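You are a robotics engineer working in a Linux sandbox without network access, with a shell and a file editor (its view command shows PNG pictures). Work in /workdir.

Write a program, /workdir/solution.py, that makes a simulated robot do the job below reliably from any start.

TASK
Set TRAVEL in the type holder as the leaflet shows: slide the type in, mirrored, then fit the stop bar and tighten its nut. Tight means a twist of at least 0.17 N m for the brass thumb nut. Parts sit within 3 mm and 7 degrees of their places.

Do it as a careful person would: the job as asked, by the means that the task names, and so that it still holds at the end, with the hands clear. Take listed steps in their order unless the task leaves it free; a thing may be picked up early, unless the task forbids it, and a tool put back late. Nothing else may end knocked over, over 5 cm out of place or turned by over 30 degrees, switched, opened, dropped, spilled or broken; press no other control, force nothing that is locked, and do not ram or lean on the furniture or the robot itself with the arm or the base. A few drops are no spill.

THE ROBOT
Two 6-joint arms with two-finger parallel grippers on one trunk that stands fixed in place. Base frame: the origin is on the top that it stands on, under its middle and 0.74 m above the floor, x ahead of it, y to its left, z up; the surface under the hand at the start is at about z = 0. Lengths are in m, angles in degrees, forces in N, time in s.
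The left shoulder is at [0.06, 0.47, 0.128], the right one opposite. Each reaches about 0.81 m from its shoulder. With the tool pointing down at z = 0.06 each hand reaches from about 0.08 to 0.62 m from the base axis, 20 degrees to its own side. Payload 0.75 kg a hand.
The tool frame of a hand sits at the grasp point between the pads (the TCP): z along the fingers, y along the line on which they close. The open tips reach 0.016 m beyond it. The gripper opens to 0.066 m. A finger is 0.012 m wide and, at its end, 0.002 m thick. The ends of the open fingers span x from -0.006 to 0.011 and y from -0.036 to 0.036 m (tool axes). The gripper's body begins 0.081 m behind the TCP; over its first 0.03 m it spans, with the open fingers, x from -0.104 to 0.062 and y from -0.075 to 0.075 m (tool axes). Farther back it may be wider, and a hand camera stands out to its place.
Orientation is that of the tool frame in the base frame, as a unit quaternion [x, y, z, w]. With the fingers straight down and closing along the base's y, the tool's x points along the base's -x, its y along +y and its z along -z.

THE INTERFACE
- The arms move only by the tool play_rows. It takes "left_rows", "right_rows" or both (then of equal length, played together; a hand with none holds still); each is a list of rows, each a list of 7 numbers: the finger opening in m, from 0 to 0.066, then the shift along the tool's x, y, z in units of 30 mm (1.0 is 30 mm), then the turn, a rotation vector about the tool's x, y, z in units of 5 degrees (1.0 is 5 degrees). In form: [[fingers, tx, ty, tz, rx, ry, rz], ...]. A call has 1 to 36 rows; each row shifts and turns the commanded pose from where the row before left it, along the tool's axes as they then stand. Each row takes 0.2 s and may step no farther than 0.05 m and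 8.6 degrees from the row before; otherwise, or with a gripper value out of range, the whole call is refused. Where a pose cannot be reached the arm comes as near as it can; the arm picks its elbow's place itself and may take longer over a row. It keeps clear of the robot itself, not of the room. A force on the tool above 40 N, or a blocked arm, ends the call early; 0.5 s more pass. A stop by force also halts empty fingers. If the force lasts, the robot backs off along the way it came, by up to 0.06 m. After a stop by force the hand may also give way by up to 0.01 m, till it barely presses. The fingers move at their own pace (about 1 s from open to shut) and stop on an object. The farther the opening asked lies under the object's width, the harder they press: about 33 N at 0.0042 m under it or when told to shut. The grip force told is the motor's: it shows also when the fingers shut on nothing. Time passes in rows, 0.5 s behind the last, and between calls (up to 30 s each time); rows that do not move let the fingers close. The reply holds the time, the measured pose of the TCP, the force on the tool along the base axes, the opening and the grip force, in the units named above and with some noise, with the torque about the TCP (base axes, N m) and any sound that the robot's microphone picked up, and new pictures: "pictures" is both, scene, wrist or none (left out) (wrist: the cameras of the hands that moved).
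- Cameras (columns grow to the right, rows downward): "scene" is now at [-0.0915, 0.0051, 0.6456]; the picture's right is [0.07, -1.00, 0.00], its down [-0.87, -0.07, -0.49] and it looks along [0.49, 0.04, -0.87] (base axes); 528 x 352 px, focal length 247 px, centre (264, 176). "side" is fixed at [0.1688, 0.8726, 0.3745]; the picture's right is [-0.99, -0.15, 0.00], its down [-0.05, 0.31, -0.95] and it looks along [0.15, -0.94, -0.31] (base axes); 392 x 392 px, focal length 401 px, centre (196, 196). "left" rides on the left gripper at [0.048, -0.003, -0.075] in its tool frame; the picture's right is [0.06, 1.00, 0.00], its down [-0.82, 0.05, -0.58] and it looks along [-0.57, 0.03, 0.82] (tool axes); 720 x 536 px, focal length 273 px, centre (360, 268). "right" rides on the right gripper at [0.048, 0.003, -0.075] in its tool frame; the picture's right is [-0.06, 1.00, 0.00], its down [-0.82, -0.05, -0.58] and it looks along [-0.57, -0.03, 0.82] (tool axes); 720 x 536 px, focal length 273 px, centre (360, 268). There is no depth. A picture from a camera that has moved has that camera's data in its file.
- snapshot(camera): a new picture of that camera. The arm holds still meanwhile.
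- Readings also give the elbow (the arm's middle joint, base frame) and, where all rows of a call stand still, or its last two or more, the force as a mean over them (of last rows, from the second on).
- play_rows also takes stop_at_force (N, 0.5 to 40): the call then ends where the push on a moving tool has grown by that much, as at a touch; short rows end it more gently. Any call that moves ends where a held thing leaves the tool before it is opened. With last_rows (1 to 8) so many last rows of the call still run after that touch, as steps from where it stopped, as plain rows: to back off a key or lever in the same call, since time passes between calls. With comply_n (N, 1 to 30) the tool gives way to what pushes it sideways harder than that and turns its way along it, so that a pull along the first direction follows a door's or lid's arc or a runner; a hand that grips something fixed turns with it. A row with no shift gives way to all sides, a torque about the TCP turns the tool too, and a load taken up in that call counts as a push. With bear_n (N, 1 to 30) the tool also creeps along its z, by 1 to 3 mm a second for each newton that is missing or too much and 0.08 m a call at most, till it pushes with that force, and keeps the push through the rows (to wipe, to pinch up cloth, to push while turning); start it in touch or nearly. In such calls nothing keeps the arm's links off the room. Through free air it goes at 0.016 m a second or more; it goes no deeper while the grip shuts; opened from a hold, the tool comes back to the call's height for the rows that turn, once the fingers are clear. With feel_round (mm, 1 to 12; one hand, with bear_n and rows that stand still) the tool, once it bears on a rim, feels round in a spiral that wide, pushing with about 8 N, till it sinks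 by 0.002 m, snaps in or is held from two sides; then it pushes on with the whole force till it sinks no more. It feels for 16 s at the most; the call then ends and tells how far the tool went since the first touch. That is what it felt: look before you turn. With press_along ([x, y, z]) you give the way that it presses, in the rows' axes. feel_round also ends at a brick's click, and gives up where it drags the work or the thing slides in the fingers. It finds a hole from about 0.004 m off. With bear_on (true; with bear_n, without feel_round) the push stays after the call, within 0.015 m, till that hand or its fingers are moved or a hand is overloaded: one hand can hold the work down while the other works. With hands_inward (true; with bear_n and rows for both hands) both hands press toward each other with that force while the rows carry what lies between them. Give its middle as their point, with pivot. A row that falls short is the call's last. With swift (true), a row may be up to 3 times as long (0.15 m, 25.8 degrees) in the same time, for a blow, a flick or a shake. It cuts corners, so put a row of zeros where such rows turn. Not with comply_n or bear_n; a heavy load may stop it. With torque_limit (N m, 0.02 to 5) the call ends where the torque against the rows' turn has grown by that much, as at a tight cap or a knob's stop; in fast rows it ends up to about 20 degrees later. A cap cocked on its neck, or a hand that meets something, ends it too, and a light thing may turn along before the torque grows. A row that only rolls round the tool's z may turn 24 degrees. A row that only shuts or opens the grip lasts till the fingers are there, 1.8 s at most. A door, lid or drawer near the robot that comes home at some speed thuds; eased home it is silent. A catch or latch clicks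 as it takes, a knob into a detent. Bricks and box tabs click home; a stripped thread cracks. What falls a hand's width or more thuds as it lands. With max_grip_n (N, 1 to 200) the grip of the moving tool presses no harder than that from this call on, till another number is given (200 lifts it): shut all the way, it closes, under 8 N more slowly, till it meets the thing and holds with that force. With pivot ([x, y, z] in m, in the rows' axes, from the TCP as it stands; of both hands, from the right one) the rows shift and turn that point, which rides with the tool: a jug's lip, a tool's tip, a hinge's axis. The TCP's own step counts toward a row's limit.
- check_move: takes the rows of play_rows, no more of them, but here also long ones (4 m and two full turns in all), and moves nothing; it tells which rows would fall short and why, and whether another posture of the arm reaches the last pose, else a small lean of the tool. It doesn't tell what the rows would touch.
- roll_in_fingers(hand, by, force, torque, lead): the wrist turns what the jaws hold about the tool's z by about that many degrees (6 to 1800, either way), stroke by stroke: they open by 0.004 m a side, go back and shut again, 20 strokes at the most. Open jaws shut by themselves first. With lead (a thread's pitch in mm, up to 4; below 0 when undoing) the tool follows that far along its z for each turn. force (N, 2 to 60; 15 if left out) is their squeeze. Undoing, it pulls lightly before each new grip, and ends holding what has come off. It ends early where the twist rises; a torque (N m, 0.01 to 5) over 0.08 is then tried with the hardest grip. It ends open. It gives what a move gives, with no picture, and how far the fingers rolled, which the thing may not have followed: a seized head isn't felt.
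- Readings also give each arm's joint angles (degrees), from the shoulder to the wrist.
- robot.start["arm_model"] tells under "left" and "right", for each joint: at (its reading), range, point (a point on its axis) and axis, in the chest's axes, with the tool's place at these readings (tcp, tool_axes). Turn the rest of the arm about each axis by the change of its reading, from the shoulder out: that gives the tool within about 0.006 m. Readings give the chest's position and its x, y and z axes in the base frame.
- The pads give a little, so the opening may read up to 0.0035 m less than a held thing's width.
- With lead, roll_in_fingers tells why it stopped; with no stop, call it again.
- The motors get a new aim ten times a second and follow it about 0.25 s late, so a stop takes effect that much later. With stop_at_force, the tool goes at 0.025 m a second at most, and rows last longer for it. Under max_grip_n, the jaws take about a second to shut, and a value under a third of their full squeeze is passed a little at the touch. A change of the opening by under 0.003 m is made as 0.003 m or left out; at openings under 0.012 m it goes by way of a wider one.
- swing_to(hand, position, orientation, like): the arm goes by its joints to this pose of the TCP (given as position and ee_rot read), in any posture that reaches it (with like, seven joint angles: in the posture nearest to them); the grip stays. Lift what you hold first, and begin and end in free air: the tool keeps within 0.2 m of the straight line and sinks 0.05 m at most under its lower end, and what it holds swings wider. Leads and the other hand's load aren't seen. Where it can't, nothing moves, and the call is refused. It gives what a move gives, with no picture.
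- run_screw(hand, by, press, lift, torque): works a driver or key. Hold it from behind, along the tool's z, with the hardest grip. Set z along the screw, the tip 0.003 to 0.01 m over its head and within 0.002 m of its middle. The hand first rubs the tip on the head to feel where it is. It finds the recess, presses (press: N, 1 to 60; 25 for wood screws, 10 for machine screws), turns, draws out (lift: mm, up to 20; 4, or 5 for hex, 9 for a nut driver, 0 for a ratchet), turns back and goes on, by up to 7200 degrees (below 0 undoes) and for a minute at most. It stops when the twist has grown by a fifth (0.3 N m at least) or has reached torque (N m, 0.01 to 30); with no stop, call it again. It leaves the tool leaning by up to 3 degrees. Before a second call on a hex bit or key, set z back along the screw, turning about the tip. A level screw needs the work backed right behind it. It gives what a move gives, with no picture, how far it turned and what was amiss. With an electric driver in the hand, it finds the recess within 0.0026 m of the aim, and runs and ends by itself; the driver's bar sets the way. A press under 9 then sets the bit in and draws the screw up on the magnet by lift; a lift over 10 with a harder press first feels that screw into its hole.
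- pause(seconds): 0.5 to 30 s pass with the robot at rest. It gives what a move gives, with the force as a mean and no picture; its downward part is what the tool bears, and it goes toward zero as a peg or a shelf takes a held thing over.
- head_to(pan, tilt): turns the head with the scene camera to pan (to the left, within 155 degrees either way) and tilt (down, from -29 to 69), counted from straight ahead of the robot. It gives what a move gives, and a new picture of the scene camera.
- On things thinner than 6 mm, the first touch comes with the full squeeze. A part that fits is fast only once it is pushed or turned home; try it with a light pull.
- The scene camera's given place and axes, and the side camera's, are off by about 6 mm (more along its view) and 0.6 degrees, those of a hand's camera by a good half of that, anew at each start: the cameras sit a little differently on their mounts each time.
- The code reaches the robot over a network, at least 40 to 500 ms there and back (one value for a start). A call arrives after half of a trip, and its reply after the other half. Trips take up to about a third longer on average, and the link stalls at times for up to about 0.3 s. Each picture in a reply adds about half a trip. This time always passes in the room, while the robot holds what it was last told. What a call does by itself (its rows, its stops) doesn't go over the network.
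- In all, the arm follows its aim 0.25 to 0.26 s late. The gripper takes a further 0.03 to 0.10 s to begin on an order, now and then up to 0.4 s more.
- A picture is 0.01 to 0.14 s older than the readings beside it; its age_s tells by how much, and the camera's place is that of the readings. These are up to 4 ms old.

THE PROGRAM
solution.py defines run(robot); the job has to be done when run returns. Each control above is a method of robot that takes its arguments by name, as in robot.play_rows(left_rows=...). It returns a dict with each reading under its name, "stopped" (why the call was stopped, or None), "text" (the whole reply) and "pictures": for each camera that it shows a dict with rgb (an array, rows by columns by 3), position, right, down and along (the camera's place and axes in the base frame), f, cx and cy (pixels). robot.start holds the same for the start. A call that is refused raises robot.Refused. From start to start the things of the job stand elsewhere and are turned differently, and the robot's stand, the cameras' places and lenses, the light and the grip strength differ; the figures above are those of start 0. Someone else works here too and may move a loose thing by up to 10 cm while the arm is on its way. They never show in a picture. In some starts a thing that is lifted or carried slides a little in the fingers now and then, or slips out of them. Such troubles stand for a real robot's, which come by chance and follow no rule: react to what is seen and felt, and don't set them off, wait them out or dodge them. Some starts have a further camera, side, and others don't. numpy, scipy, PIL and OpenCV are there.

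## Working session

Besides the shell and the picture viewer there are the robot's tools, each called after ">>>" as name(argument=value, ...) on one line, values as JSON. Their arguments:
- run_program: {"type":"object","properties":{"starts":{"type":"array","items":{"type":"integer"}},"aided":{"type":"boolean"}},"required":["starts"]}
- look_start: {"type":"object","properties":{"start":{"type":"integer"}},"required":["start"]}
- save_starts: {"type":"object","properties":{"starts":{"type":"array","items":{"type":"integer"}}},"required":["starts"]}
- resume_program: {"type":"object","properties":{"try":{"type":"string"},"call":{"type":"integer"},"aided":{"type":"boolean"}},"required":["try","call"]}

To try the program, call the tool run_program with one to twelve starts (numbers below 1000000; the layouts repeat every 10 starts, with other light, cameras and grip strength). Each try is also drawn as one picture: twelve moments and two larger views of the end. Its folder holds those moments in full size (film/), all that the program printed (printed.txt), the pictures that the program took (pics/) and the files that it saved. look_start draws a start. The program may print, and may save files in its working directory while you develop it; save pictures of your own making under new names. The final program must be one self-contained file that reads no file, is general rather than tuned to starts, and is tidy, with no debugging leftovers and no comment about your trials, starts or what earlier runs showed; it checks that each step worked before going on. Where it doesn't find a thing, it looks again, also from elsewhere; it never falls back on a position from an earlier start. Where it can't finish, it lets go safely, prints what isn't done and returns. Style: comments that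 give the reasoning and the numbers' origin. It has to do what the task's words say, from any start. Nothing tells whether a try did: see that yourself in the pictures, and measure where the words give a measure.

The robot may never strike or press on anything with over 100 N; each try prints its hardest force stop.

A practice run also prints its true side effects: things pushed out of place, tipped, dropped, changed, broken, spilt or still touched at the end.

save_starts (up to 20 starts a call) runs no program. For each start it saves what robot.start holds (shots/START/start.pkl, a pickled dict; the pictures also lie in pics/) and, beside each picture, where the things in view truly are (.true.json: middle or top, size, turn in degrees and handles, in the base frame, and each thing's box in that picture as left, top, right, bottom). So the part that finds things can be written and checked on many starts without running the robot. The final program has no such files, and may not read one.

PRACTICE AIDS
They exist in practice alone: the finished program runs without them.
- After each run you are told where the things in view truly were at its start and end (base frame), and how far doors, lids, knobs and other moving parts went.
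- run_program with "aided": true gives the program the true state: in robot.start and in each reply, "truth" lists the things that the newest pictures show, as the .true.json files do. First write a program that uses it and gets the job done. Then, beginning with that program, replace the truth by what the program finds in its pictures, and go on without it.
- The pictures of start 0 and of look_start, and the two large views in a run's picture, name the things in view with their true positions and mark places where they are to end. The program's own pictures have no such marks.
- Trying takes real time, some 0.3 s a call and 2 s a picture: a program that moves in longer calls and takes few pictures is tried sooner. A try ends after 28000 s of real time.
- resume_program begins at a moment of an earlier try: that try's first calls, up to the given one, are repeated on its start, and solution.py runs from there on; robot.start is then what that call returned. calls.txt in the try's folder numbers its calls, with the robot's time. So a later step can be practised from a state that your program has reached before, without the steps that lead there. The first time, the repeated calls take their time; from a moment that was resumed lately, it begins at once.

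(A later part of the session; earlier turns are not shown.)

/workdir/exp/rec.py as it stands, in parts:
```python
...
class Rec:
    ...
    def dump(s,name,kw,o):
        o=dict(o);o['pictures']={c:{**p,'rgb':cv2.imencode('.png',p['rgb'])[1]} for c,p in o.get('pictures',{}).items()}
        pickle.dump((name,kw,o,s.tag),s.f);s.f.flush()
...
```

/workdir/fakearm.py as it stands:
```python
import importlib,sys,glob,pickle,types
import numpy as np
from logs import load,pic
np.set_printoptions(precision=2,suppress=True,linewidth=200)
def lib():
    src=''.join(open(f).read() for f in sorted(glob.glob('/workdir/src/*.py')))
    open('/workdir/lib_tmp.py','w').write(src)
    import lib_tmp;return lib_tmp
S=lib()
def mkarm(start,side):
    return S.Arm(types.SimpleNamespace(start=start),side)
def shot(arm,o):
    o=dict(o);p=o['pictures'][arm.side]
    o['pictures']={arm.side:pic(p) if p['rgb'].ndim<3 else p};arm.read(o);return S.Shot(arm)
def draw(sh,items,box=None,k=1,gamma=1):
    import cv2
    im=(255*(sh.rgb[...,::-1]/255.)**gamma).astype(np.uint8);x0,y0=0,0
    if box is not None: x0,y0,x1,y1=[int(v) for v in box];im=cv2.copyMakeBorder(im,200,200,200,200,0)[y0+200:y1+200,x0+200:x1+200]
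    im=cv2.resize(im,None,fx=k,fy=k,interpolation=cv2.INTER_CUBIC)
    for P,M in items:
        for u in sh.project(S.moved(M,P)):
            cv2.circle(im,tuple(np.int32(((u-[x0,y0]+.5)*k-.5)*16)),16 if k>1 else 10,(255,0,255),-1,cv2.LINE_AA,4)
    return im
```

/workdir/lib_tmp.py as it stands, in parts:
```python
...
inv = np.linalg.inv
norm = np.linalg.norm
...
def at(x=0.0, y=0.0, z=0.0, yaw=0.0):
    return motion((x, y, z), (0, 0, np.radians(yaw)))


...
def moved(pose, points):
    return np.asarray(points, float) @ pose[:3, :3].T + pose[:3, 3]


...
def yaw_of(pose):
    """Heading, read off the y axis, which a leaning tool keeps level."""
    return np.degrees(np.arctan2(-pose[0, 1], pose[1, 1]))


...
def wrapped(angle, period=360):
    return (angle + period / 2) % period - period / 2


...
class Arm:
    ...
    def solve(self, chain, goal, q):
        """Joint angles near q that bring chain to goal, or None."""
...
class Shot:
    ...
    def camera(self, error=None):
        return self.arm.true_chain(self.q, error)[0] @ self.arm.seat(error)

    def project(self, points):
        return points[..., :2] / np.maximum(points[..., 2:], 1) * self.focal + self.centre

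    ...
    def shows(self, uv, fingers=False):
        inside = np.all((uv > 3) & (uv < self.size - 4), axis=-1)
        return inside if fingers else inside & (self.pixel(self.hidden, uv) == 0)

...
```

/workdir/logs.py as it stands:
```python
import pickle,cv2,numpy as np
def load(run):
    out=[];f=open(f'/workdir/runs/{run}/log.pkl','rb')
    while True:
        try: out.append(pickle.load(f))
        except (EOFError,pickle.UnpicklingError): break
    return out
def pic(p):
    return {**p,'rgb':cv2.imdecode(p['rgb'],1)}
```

>>> run_program(starts=[28], aided=true)

```text
start 28: the program ran to its end; ended at 512 s after 102 calls; force stops 0; side effects: none; picture: runs/006_start28/film.png
truly, at the start (base frame, m): brass diamond ornament middle [0.286, 0.458, 0.014], turned -84.0 degrees; brass l letter middle [0.228, -0.024, 0.014], turned -86.0 degrees; brass e letter middle [0.291, 0.408, 0.014], turned -84.0 degrees; brass v letter middle [0.22, 0.451, 0.014], turned -84.0 degrees; brass a letter middle [0.172, -0.028, 0.014], turned -86.0 degrees; brass r letter middle [0.357, 0.415, 0.014], turned -84.0 degrees; brass t letter middle [0.351, 0.465, 0.014], turned -84.0 degrees; brass diamond ornament middle [0.284, -0.021, 0.014], turned -86.0 degrees; blank type spacer middle [0.175, -0.078, 0.014], turned -86.0 degrees; black stop bar middle [0.347, -0.041, 0.009], turned 4.0 degrees; brass thumb nut middle [0.291, -0.07, 0.012], turned -176.0 degrees; terrazzo candle base middle [0.33, -0.445, 0.064], turned -90.0 degrees; candle holder leaflet middle [0.605, -0.445, 0.133], turned -90.0 degrees; green saucer bead middle [0.446, -0.625, 0.016], turned -90.0 degrees; green type tray middle [0.307, 0.435, 0.004], turned -84.0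 degrees; brass k letter middle [0.225, 0.401, 0.014], turned -84.0 degrees
truly, at the end (base frame, m): brass diamond ornament middle [0.286, 0.458, 0.014], turned -84.0 degrees; brass l letter middle [0.228, -0.024, 0.014], turned -86.0 degrees; brass e letter middle [0.291, 0.408, 0.014], turned -84.0 degrees; brass v letter middle [0.22, 0.451, 0.014], turned -84.0 degrees; brass a letter middle [0.172, -0.028, 0.014], turned -86.0 degrees; brass r letter middle [0.357, 0.415, 0.014], turned -84.0 degrees; brass t letter middle [0.325, 0.451, 0.014], turned -99.0 degrees; brass diamond ornament middle [0.284, -0.021, 0.014], turned -86.0 degrees; blank type spacer middle [0.175, -0.078, 0.014], turned -86.0 degrees; black stop bar middle [0.347, -0.041, 0.009], turned 4.0 degrees; brass thumb nut middle [0.291, -0.07, 0.012], turned -176.0 degrees; brass p letter middle [0.231, -0.074, 0.014], turned -86.0 degrees; blue type tray middle [0.258, -0.047, 0.004], turned -86.0 degrees; pink saucer bead middle [0.23, -0.193, 0.016], turned -90.0 degrees; teal drum bead middle [0.302, -0.193, 0.02], turned -90.0 degrees; brass k letter middle [0.225, 0.401, 0.014], turned -84.0 degrees
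spot (array([342., 184.]), np.float64(-3.0000000000000004))
CAL [326.26 177.99] -0.4893607872662291 [1.   0.95 0.86 0.89 0.83 0.9  0.95 0.93 0.89 0.9  1.   1.   1.   1.   1.   1.   1.   1.   1.   1.  ]
[ 0.15 -0.71  0.01  1.19  0.84  1.23] [ 0.21 -0.53 -2.86  0.88] [-0.21 -0.1  -4.35] [-4.06 -0.09  3.72] [ 0.69 -0.3   0.03]
[[ 0.12  0.31 -0.05 -0.62  0.17  0.27]
 [ 0.32  0.32  0.32  0.14  0.1   0.5 ]]
the left arm was stopped: out of reach
skip brass v letter (25, 0, 45, 0, 30)
the left arm was stopped: out of reach
skip brass k letter (25, 0, 45, 0, 30)
spot (array([351., 133.]), np.float64(-3.0000000000000004))
CAL [318.46 195.07] 1.691649668726542 [1.   1.   0.99 0.63 0.81 0.9  1.   1.   1.   1.   1.   1.   1.   1.  ]
[ 0.04 -0.38 -0.64  4.93 -1.2  -2.73] [-1.23  0.63  0.33  3.26] [-0.07 -0.02 -6.11] [-6.27  0.92  3.41] [ 0.27 -0.33  0.37]
[[ 0.06  1.68 -0.72 -0.99  0.38  0.38]
 [ 0.17  0.43  0.21  0.13  0.1   0.24]]
```

```bash
cd /workdir && cat > t8.py <<'E'
from fakearm import *
import cv2,sys
L=load('006_start28')
A={s:mkarm(L[0][2],s) for s in('left','right')};H={}
for s in A: A[s].error,H[s]=pickle.load(open(f'runs/006_start28/cal_{s}.pkl','rb'))
G={}
for i,(n,kw,o,tag) in enumerate(L):
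    for s in A:
        if tag and s in o.get('pictures',{}): G.setdefault((tag,s),[]).append(shot(A[s],o))
if __name__=='__main__':
  rows=[]
  for k,ss in G.items():
    print(k,len(ss))
    if k[0]=='holder':continue
    im=[draw(s,[],(285,70,445,230),2,.7) for s in ss];im+=[np.zeros_like(im[0])]*(5-len(im));rows.append(np.hstack(im))
  cv2.imwrite('v/a.png',np.vstack(rows[:4]));cv2.imwrite('v/b.png',np.vstack(rows[6:11]))
E
python t8.py
```

```text
('brass diamond ornament', 'left') 5
('brass e letter', 'left') 5
('brass v letter', 'left') 3
('brass r letter', 'left') 5
('brass t letter', 'left') 5
('brass k letter', 'left') 4
('holder', 'left') 7
('brass l letter', 'right') 5
('brass a letter', 'right') 5
('brass diamond ornament', 'right') 5
('blank type spacer', 'right') 5
('black stop bar', 'right') 5
('brass thumb nut', 'right') 5
('brass p letter', 'right') 5
```

View /workdir/v/a.png

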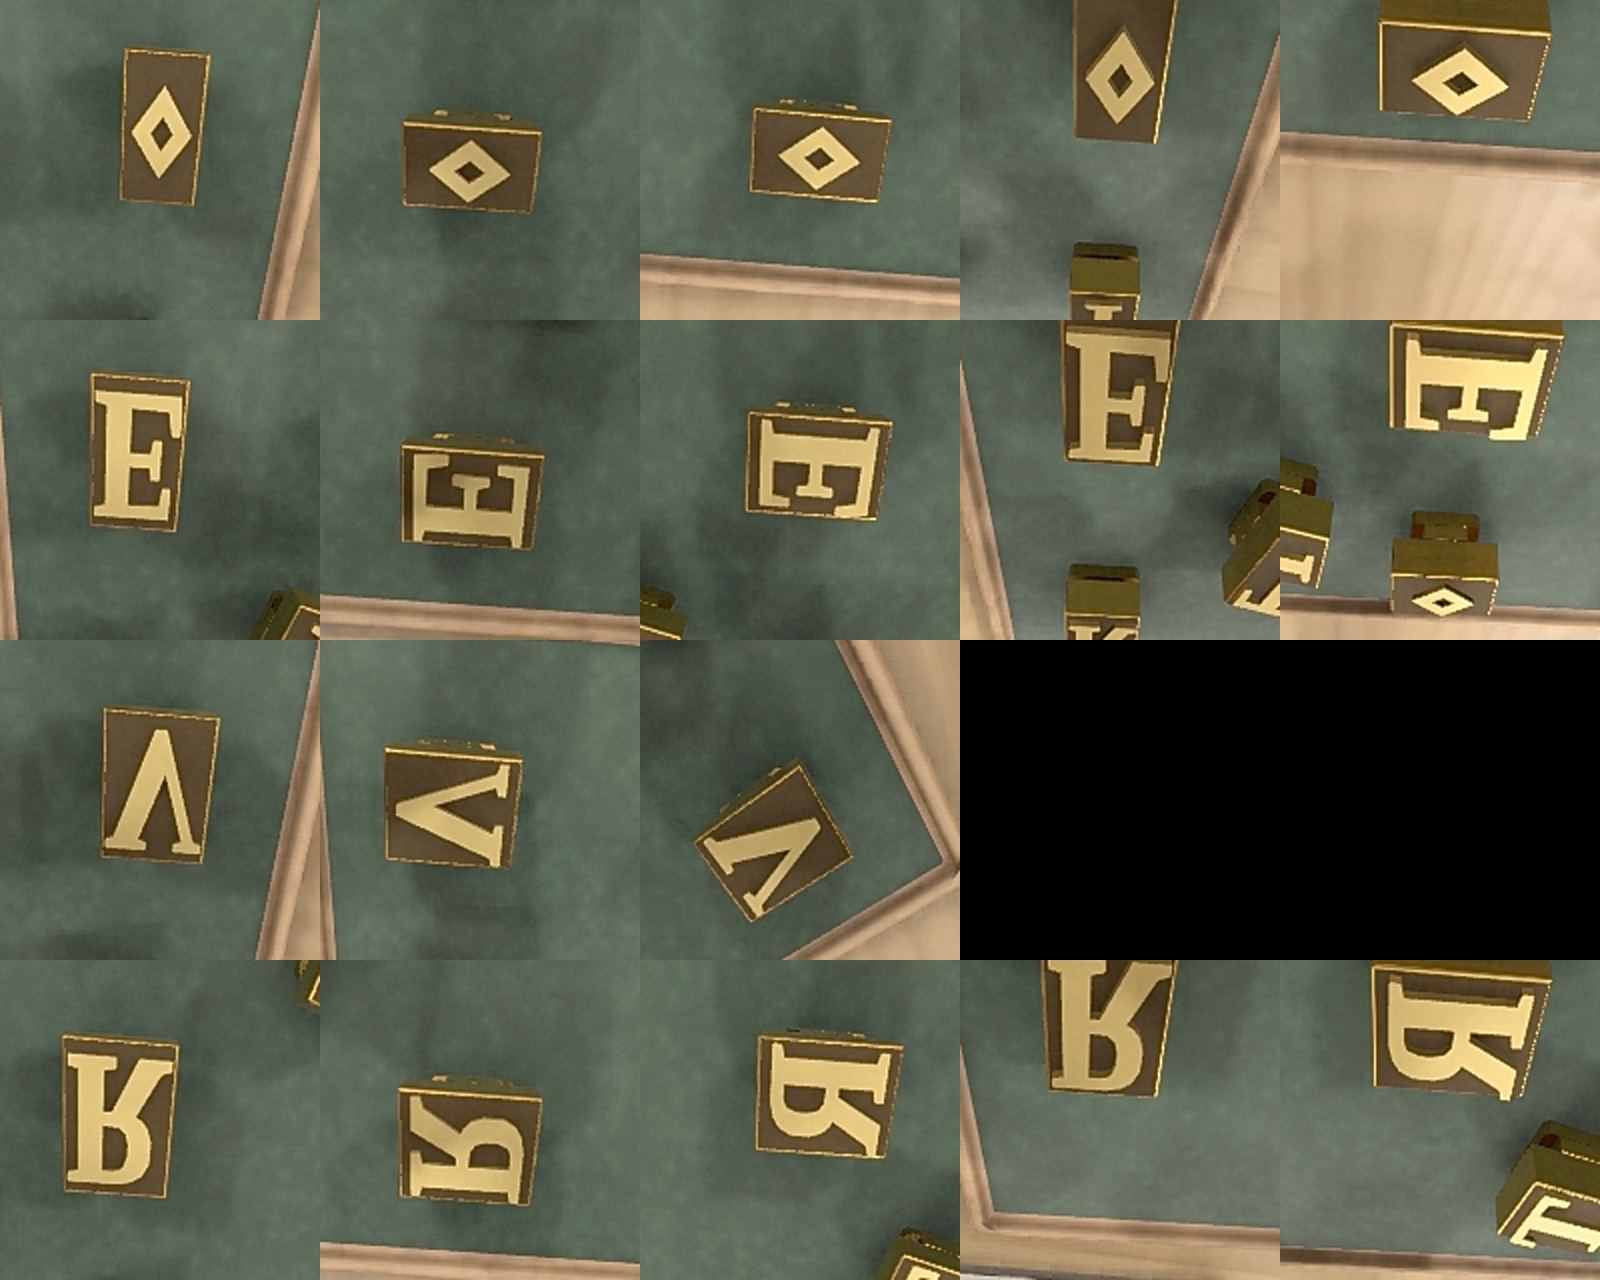

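View /workdir/v/b.png

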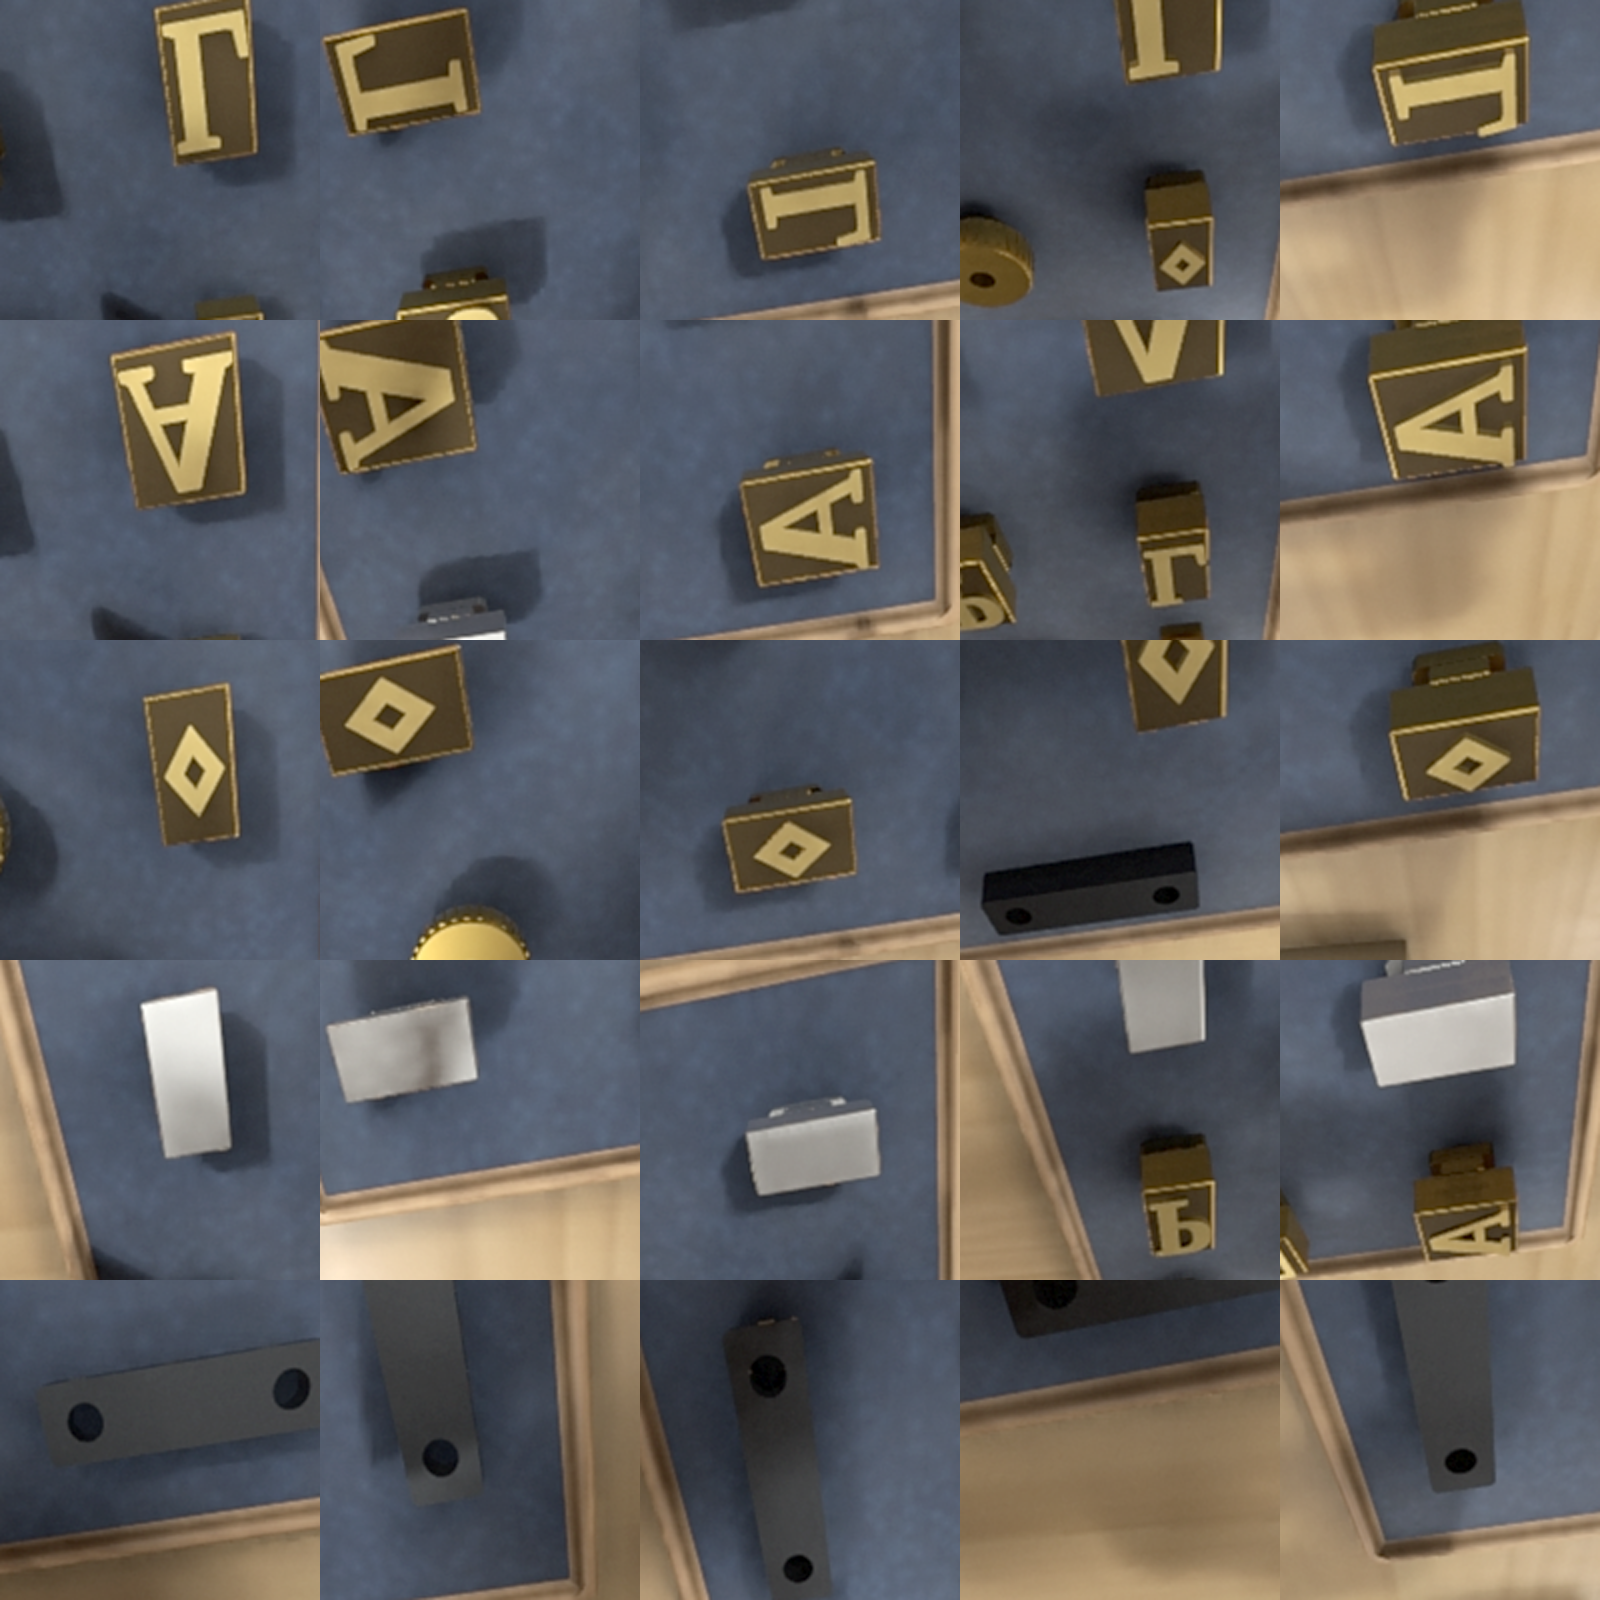

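```bash
cd /workdir && cat > t9.py <<'E'
from t8 import *
ss=G[('holder','left')]
cv2.imwrite('v/a.png',np.vstack([np.hstack([draw(s,[],(240,0,500,280),2,.8) for s in ss[i:i+3]]) for i in(0,3)]))
# far, oblique views of the nut and type
N=at=S.at(291-11.5,-70+13,0)
out=[]
for k,ss in G.items():
    if k[1]!='right':continue
    for s in ss:
        for nm,P in(('nut',(280,-57,10)),('L',(217,-12,12))):
            C=s.camera();d=C[:3,3]-P;el=np.degrees(np.arctan2(d[2],np.hypot(*d[:2])));uv=s.project(S.moved(S.inv(C),P))
            if s.shows(uv) and s.shows(uv+[25,0]) and s.shows(uv-[25,0]): out.append((nm,el,np.linalg.norm(d),s,uv))
ims=[]
for nm in('nut','L'):
    o=sorted([x for x in out if x[0]==nm],key=lambda x:x[1]);print([(round(x[1]),round(x[2])) for x in o])
    pick=o[:3]+o[-2:] if nm=='nut' else o[:5]
    ims.append(np.hstack([draw(x[3],[],(*(x[4].astype(int)-45),*(x[4].astype(int)+45)),4,.6) for x in pick]))
cv2.imwrite('v/b.png',np.vstack(ims))
E
python t9.py
```

```text
[(29, 186), (30, 182), (36, 160), (40, 143), (41, 171), (41, 165), (42, 137), (44, 155), (45, 161), (48, 126), (49, 150), (54, 134), (55, 110), (55, 113), (56, 138), (58, 130), (61, 131), (61, 130), (63, 122), (63, 128), (66, 101), (68, 122), (70, 117), (74, 118), (80, 110), (85, 110)]
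[(35, 158), (38, 143), (39, 145), (40, 174), (43, 131), (45, 127), (47, 123), (50, 146), (54, 139), (55, 130), (56, 109), (60, 131), (60, 127), (61, 126), (63, 123), (65, 99), (70, 112), (74, 117), (82, 114), (84, 113)]
```

View /workdir/v/a.png

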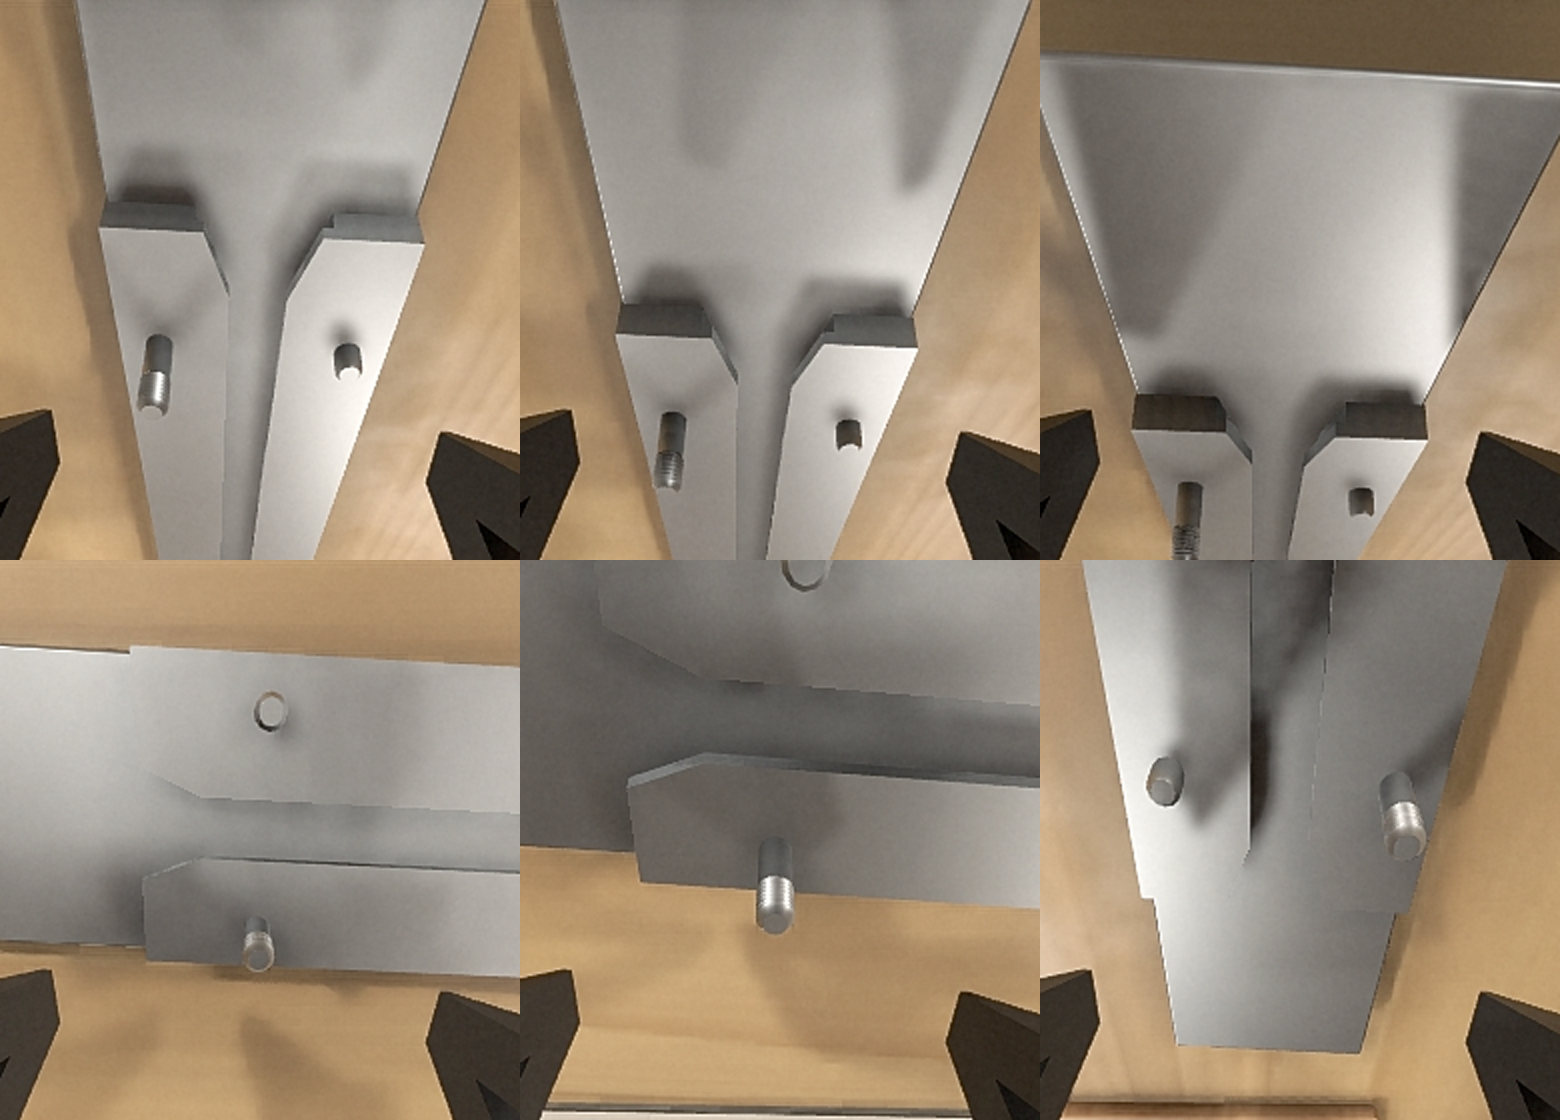

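View /workdir/v/b.png

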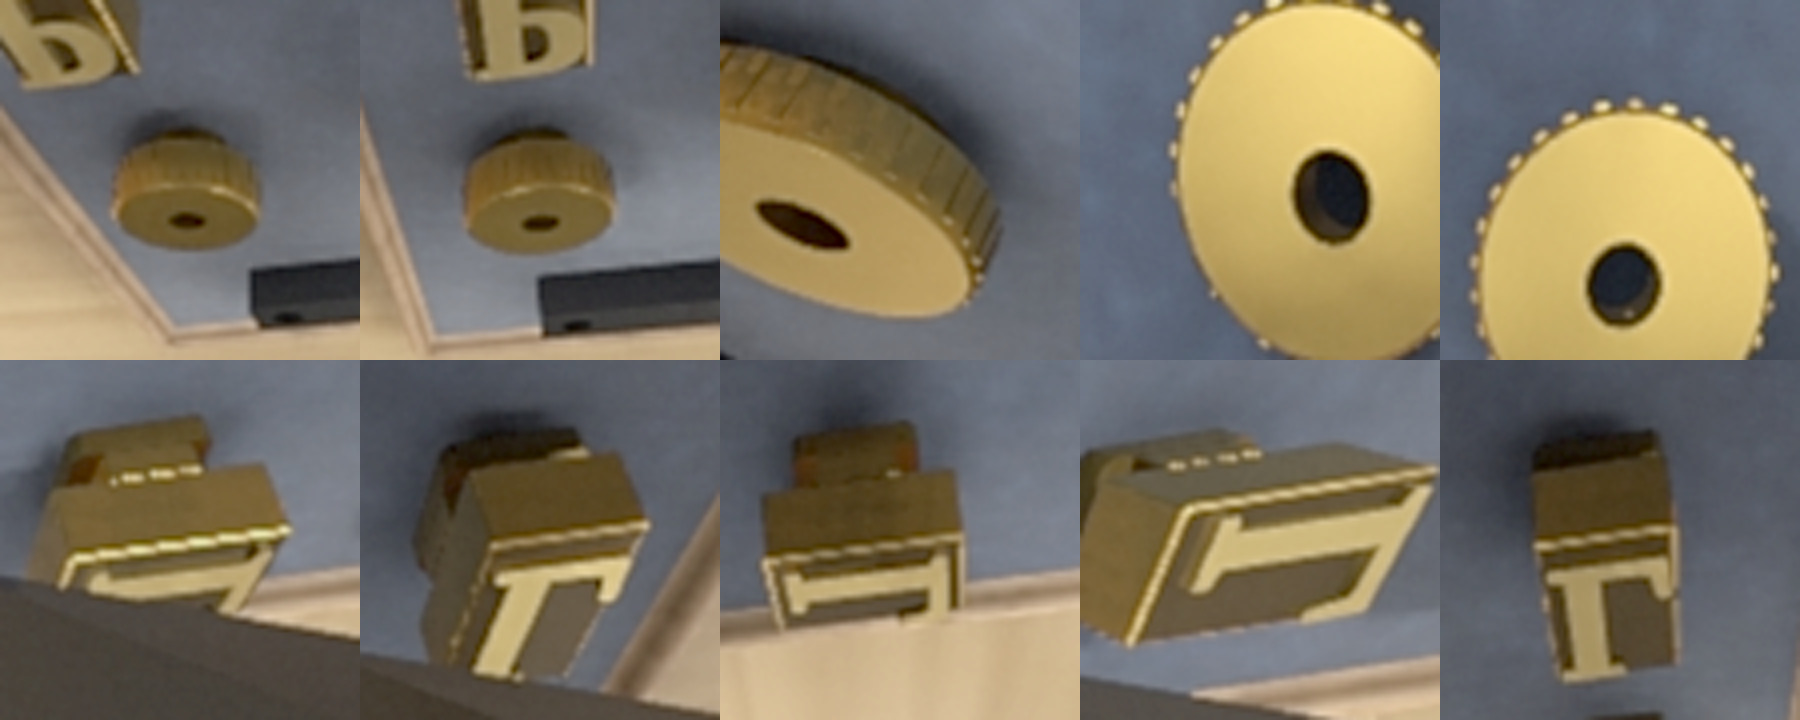

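```bash
cd /workdir && cat > g1.py <<'E'
from t8 import *
from scipy.optimize import least_squares
W=dict(D=14,L=15,E=16,V=19,A=20,R=18,T=17,K=21,P=16)
tr={('D','left'):(286,458,6),('E','left'):(291,408,6),('V','left'):(220,451,6),('R','left'):(357,415,6),('T','left'):(351,465,6),('K','left'):(225,401,6),
('L','right'):(228,-24,4),('A','right'):(172,-28,4),('D','right'):(284,-21,4),('P','right'):(231,-74,4)}
nm=dict(D='brass diamond ornament',**{c:f'brass {c.lower()} letter' for c in 'LEVARTKP'})
def rect(s,P,z,half=15,sc=.1,img=None):
    u=np.arange(-half,half+.01,sc);g=np.stack(np.meshgrid(u,u,[z],indexing='ij'),-1)[:,:,0]
    uv=s.project(S.moved(S.inv(s.camera())@P,g)).astype(np.float32)
    return cv2.remap(s.rgb if img is None else img,uv,None,cv2.INTER_CUBIC)
if __name__=='__main__':
  rows=[];PO={}
  for (c,side),(x,y,yaw) in tr.items():
    ss=G[(nm[c],side)]
    s=ss[0]
    if c=='T': x,y,yaw=325,451,-9
    P=S.at(x,y,4,yaw)
    if side=='right': P=H['right']@S.inv(S.at(330,182))@P
    else: P=H['left']@S.inv(S.at(330,182))@P
    r=[]
    for it in range(2):
        w=rect(s,P,19,24,.2,s.layers[0]);m=(w>.08).astype(np.uint8);n,lab,st,ce=cv2.connectedComponentsWithStats(m);k=lab[120,120]
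        pts=np.argwhere(lab==k).astype(np.float32)*.2-24;(cx,cy),(a,b),ang=cv2.minAreaRect(pts);ang=S.wrapped(ang,90)
        P=P@S.at(cx,cy,0,ang)
    print(c,side,P[:2,3],round(S.yaw_of(P),1),round(a,1),round(b,1));PO[c,side]=P
    rows.append(np.vstack([rect(s,P,21,15,.15)[...,::-1] for s in (ss+ss)[:5]]))
  cv2.imwrite('v/a.png',np.hstack(rows));pickle.dump(PO,open('po.pkl','wb'))
E
python g1.py
```

```text
D left [284.11 455.51] 5.5 15.0 24.8
E left [288.98 405.5 ] 5.5 17.0 24.8
V left [218.27 448.9 ] 5.5 20.0 24.8
R left [354.95 411.83] 5.5 19.2 25.2
T left [324.4  448.41] -9.5 22.8 18.8
K left [223.46 398.72] 5.5 21.4 24.8
L right [221.58 -13.75] 5.7 15.2 23.4
A right [165.76 -18.79] 5.7 19.6 23.6
D right [277.56  -8.08] 5.7 14.0 23.6
P right [226.23 -63.42] 5.7 15.6 23.6
```

View /workdir/v/a.png

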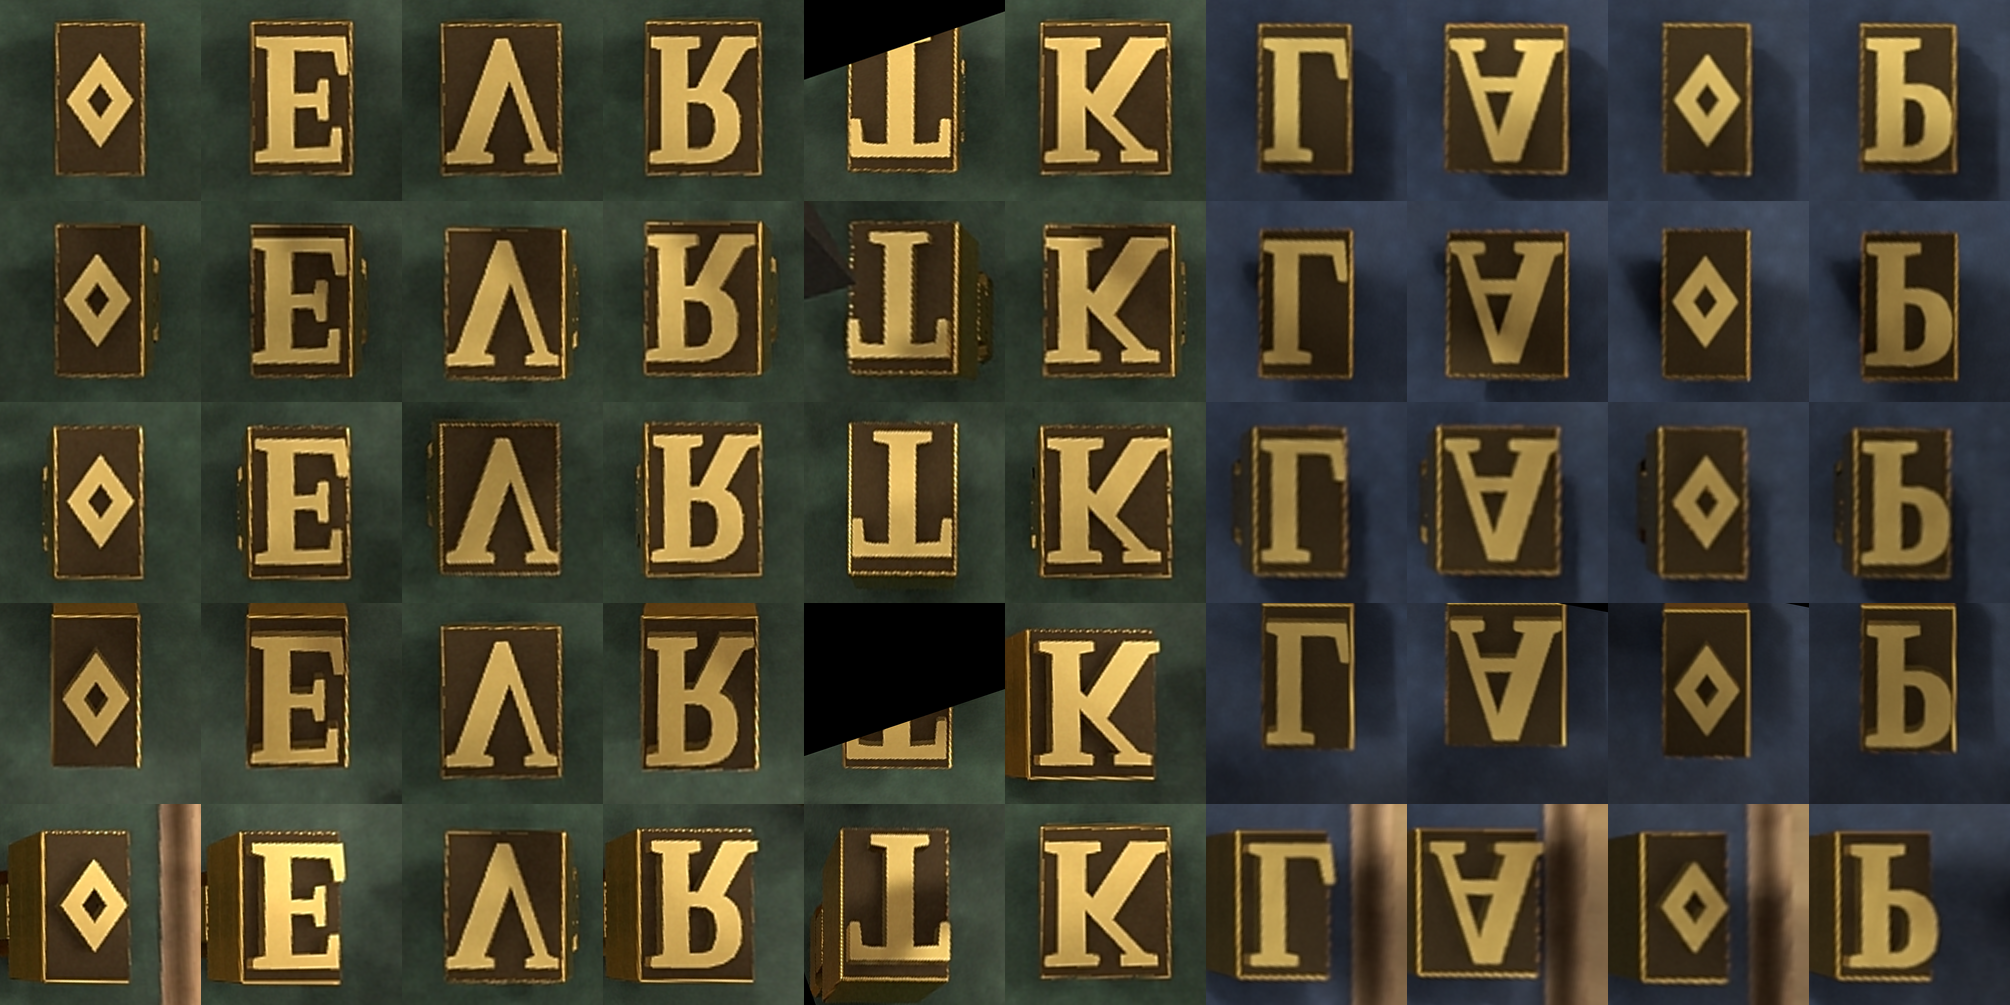

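```bash
cd /workdir && cat > g2.py <<'E'
from g1 import *
from scipy.ndimage import gaussian_filter
PO=pickle.load(open('po.pkl','rb'));out={};ims=[]
for (c,side),P in PO.items():
    ss=G[(nm[c],side)];s=ss[2 if c=='T' else 0];sc=.05
    g=rect(s,P,21,15,sc,s.rgb[...,:2].astype(np.float32).mean(2))
    core=g[120:480,300-int((W[c]/2-1.5)/sc):300+int((W[c]/2-1.5)/sc)];lo,hi=np.percentile(core,[8,93]);thr=(lo+hi)/2
    m=cv2.morphologyEx((g>thr).astype(np.uint8),cv2.MORPH_OPEN,cv2.getStructuringElement(cv2.MORPH_ELLIPSE,(15,15)))
    n,lab,st,_=cv2.connectedComponentsWithStats(m);k=1+st[1:,4].argmax();m=(cv2.dilate((lab==k).astype(np.uint8),np.ones((5,5),np.uint8))>0)&(g>thr)
    cs,hi_=cv2.findContours(m.astype(np.uint8),cv2.RETR_CCOMP,cv2.CHAIN_APPROX_NONE)
    polys=[]
    for cc in sorted(cs,key=len,reverse=True):
        if len(cc)<60: continue
        pts=cc[:,0,::-1]*sc-15.
        ap=cv2.approxPolyDP(cc,.42/sc,True)[:,0];idx=[int(np.argmin(np.abs(cc[:,0]-a).sum(1))) for a in ap]
        lines=[]
        for i0,i1 in zip(idx,idx[1:]+idx[:1]):
            seg=pts[i0:i1+1] if i1>i0 else np.vstack([pts[i0:],pts[:i1+1]]);t=max(1,len(seg)//5);seg=seg[t:-t] if len(seg)>2*t+3 else seg
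            mu=seg.mean(0);d=np.linalg.svd(seg-mu)[2][0];lines.append((mu,d))
        V=[]
        for (m0,d0),(m1,d1),i in zip(lines[-1:]+lines,lines,idx):
            try:t=np.linalg.solve(np.c_[d0,-d1],m1-m0);v=m0+t[0]*d0
            except:v=pts[i]
            V.append(v if np.linalg.norm(v-pts[i])<.9 else pts[i])
        polys.append(np.array(V))
    pts=np.argwhere(m)*sc-15;lo,hi=pts.min(0),pts.max(0)
    # body
    b=rect(s,P,19,15,sc,s.rgb[...,0].astype(np.float32)-.5*s.rgb[...,2]);pr0=b[:,230:370].mean(1);pr1=b[150:450].mean(0)
    def ends(p):
        d=np.gradient(gaussian_filter(p,2));i=np.argmax(d[:200]>.5*d[:200].max());i+=d[i:i+15].argmax();j=600-np.argmax(-d[::-1][:200]>.5*(-d[-200:]).max());j-=(-d[j-15:j+1][::-1]).argmax();return np.array([i,j])*sc-15
    e0,e1=ends(pr0),ends(pr1)
    print(c,side,'glyph size',hi-lo,'ctr',(hi+lo)/2,'body',e0[1]-e0[0],round(e1[1]-e1[0],2),'ctr',np.array([e0.mean(),e1.mean()]),[len(p) for p in polys])
    out[c,side]=(polys,lo,hi)
    im=cv2.resize(rect(s,P,21,15,sc)[...,::-1],None,fx=.6,fy=.6)
    cv2.polylines(im,[np.int32((p[:,::-1]+15)/sc*.6*16) for p in polys],True,(255,0,255),1,cv2.LINE_AA,4);ims.append(im)
cv2.imwrite('v/a.png',np.vstack([np.hstack(ims[:5]),np.hstack(ims[5:])]));pickle.dump(out,open('gl.pkl','wb'))
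E
python g2.py
```

```text
D left glyph size [13.65  9.9 ] ctr [ 0.03 -0.05] body 23.35 13.55 ctr [ 0.18 -0.02] [4, 4]
E left glyph size [18.95 13.95] ctr [-0.12  0.08] body 21.55 13.0 ctr [-0.97  1.3 ] [25]
V left glyph size [18.8 16.7] ctr [ 0.1 -0.1] body 23.300000000000004 18.4 ctr [ 0.25 -0.1 ] [15]
R left glyph size [19.05 16.05] ctr [-0.07 -0.03] body 23.55 15.4 ctr [0.08 1.15] [21, 6]
T left glyph size [18.95 15.1 ] ctr [-1.27 -0.4 ] body 22.000000000000004 16.65 ctr [-0.55 -0.32] [16]
K left glyph size [18.8  18.35] ctr [-0.1   0.08] body 23.250000000000004 19.9 ctr [0.08 0.  ] [26]
L right glyph size [18.45 13.05] ctr [-0.17 -0.17] body 23.000000000000004 14.35 ctr [-0.05 -0.07] [14]
A right glyph size [18.3  17.65] ctr [-0.15  0.03] body 23.05 18.9 ctr [-0.03 -0.1 ] [17, 3]
D right glyph size [13.45  9.8 ] ctr [-0.12 -0.2 ] body 23.250000000000004 13.55 ctr [ 0.08 -0.12] [4, 4]
P right glyph size [18.4 13.1] ctr [-0.2 -0.1] body 21.05 14.85 ctr [-0.92 -0.12] [16, 6]
```

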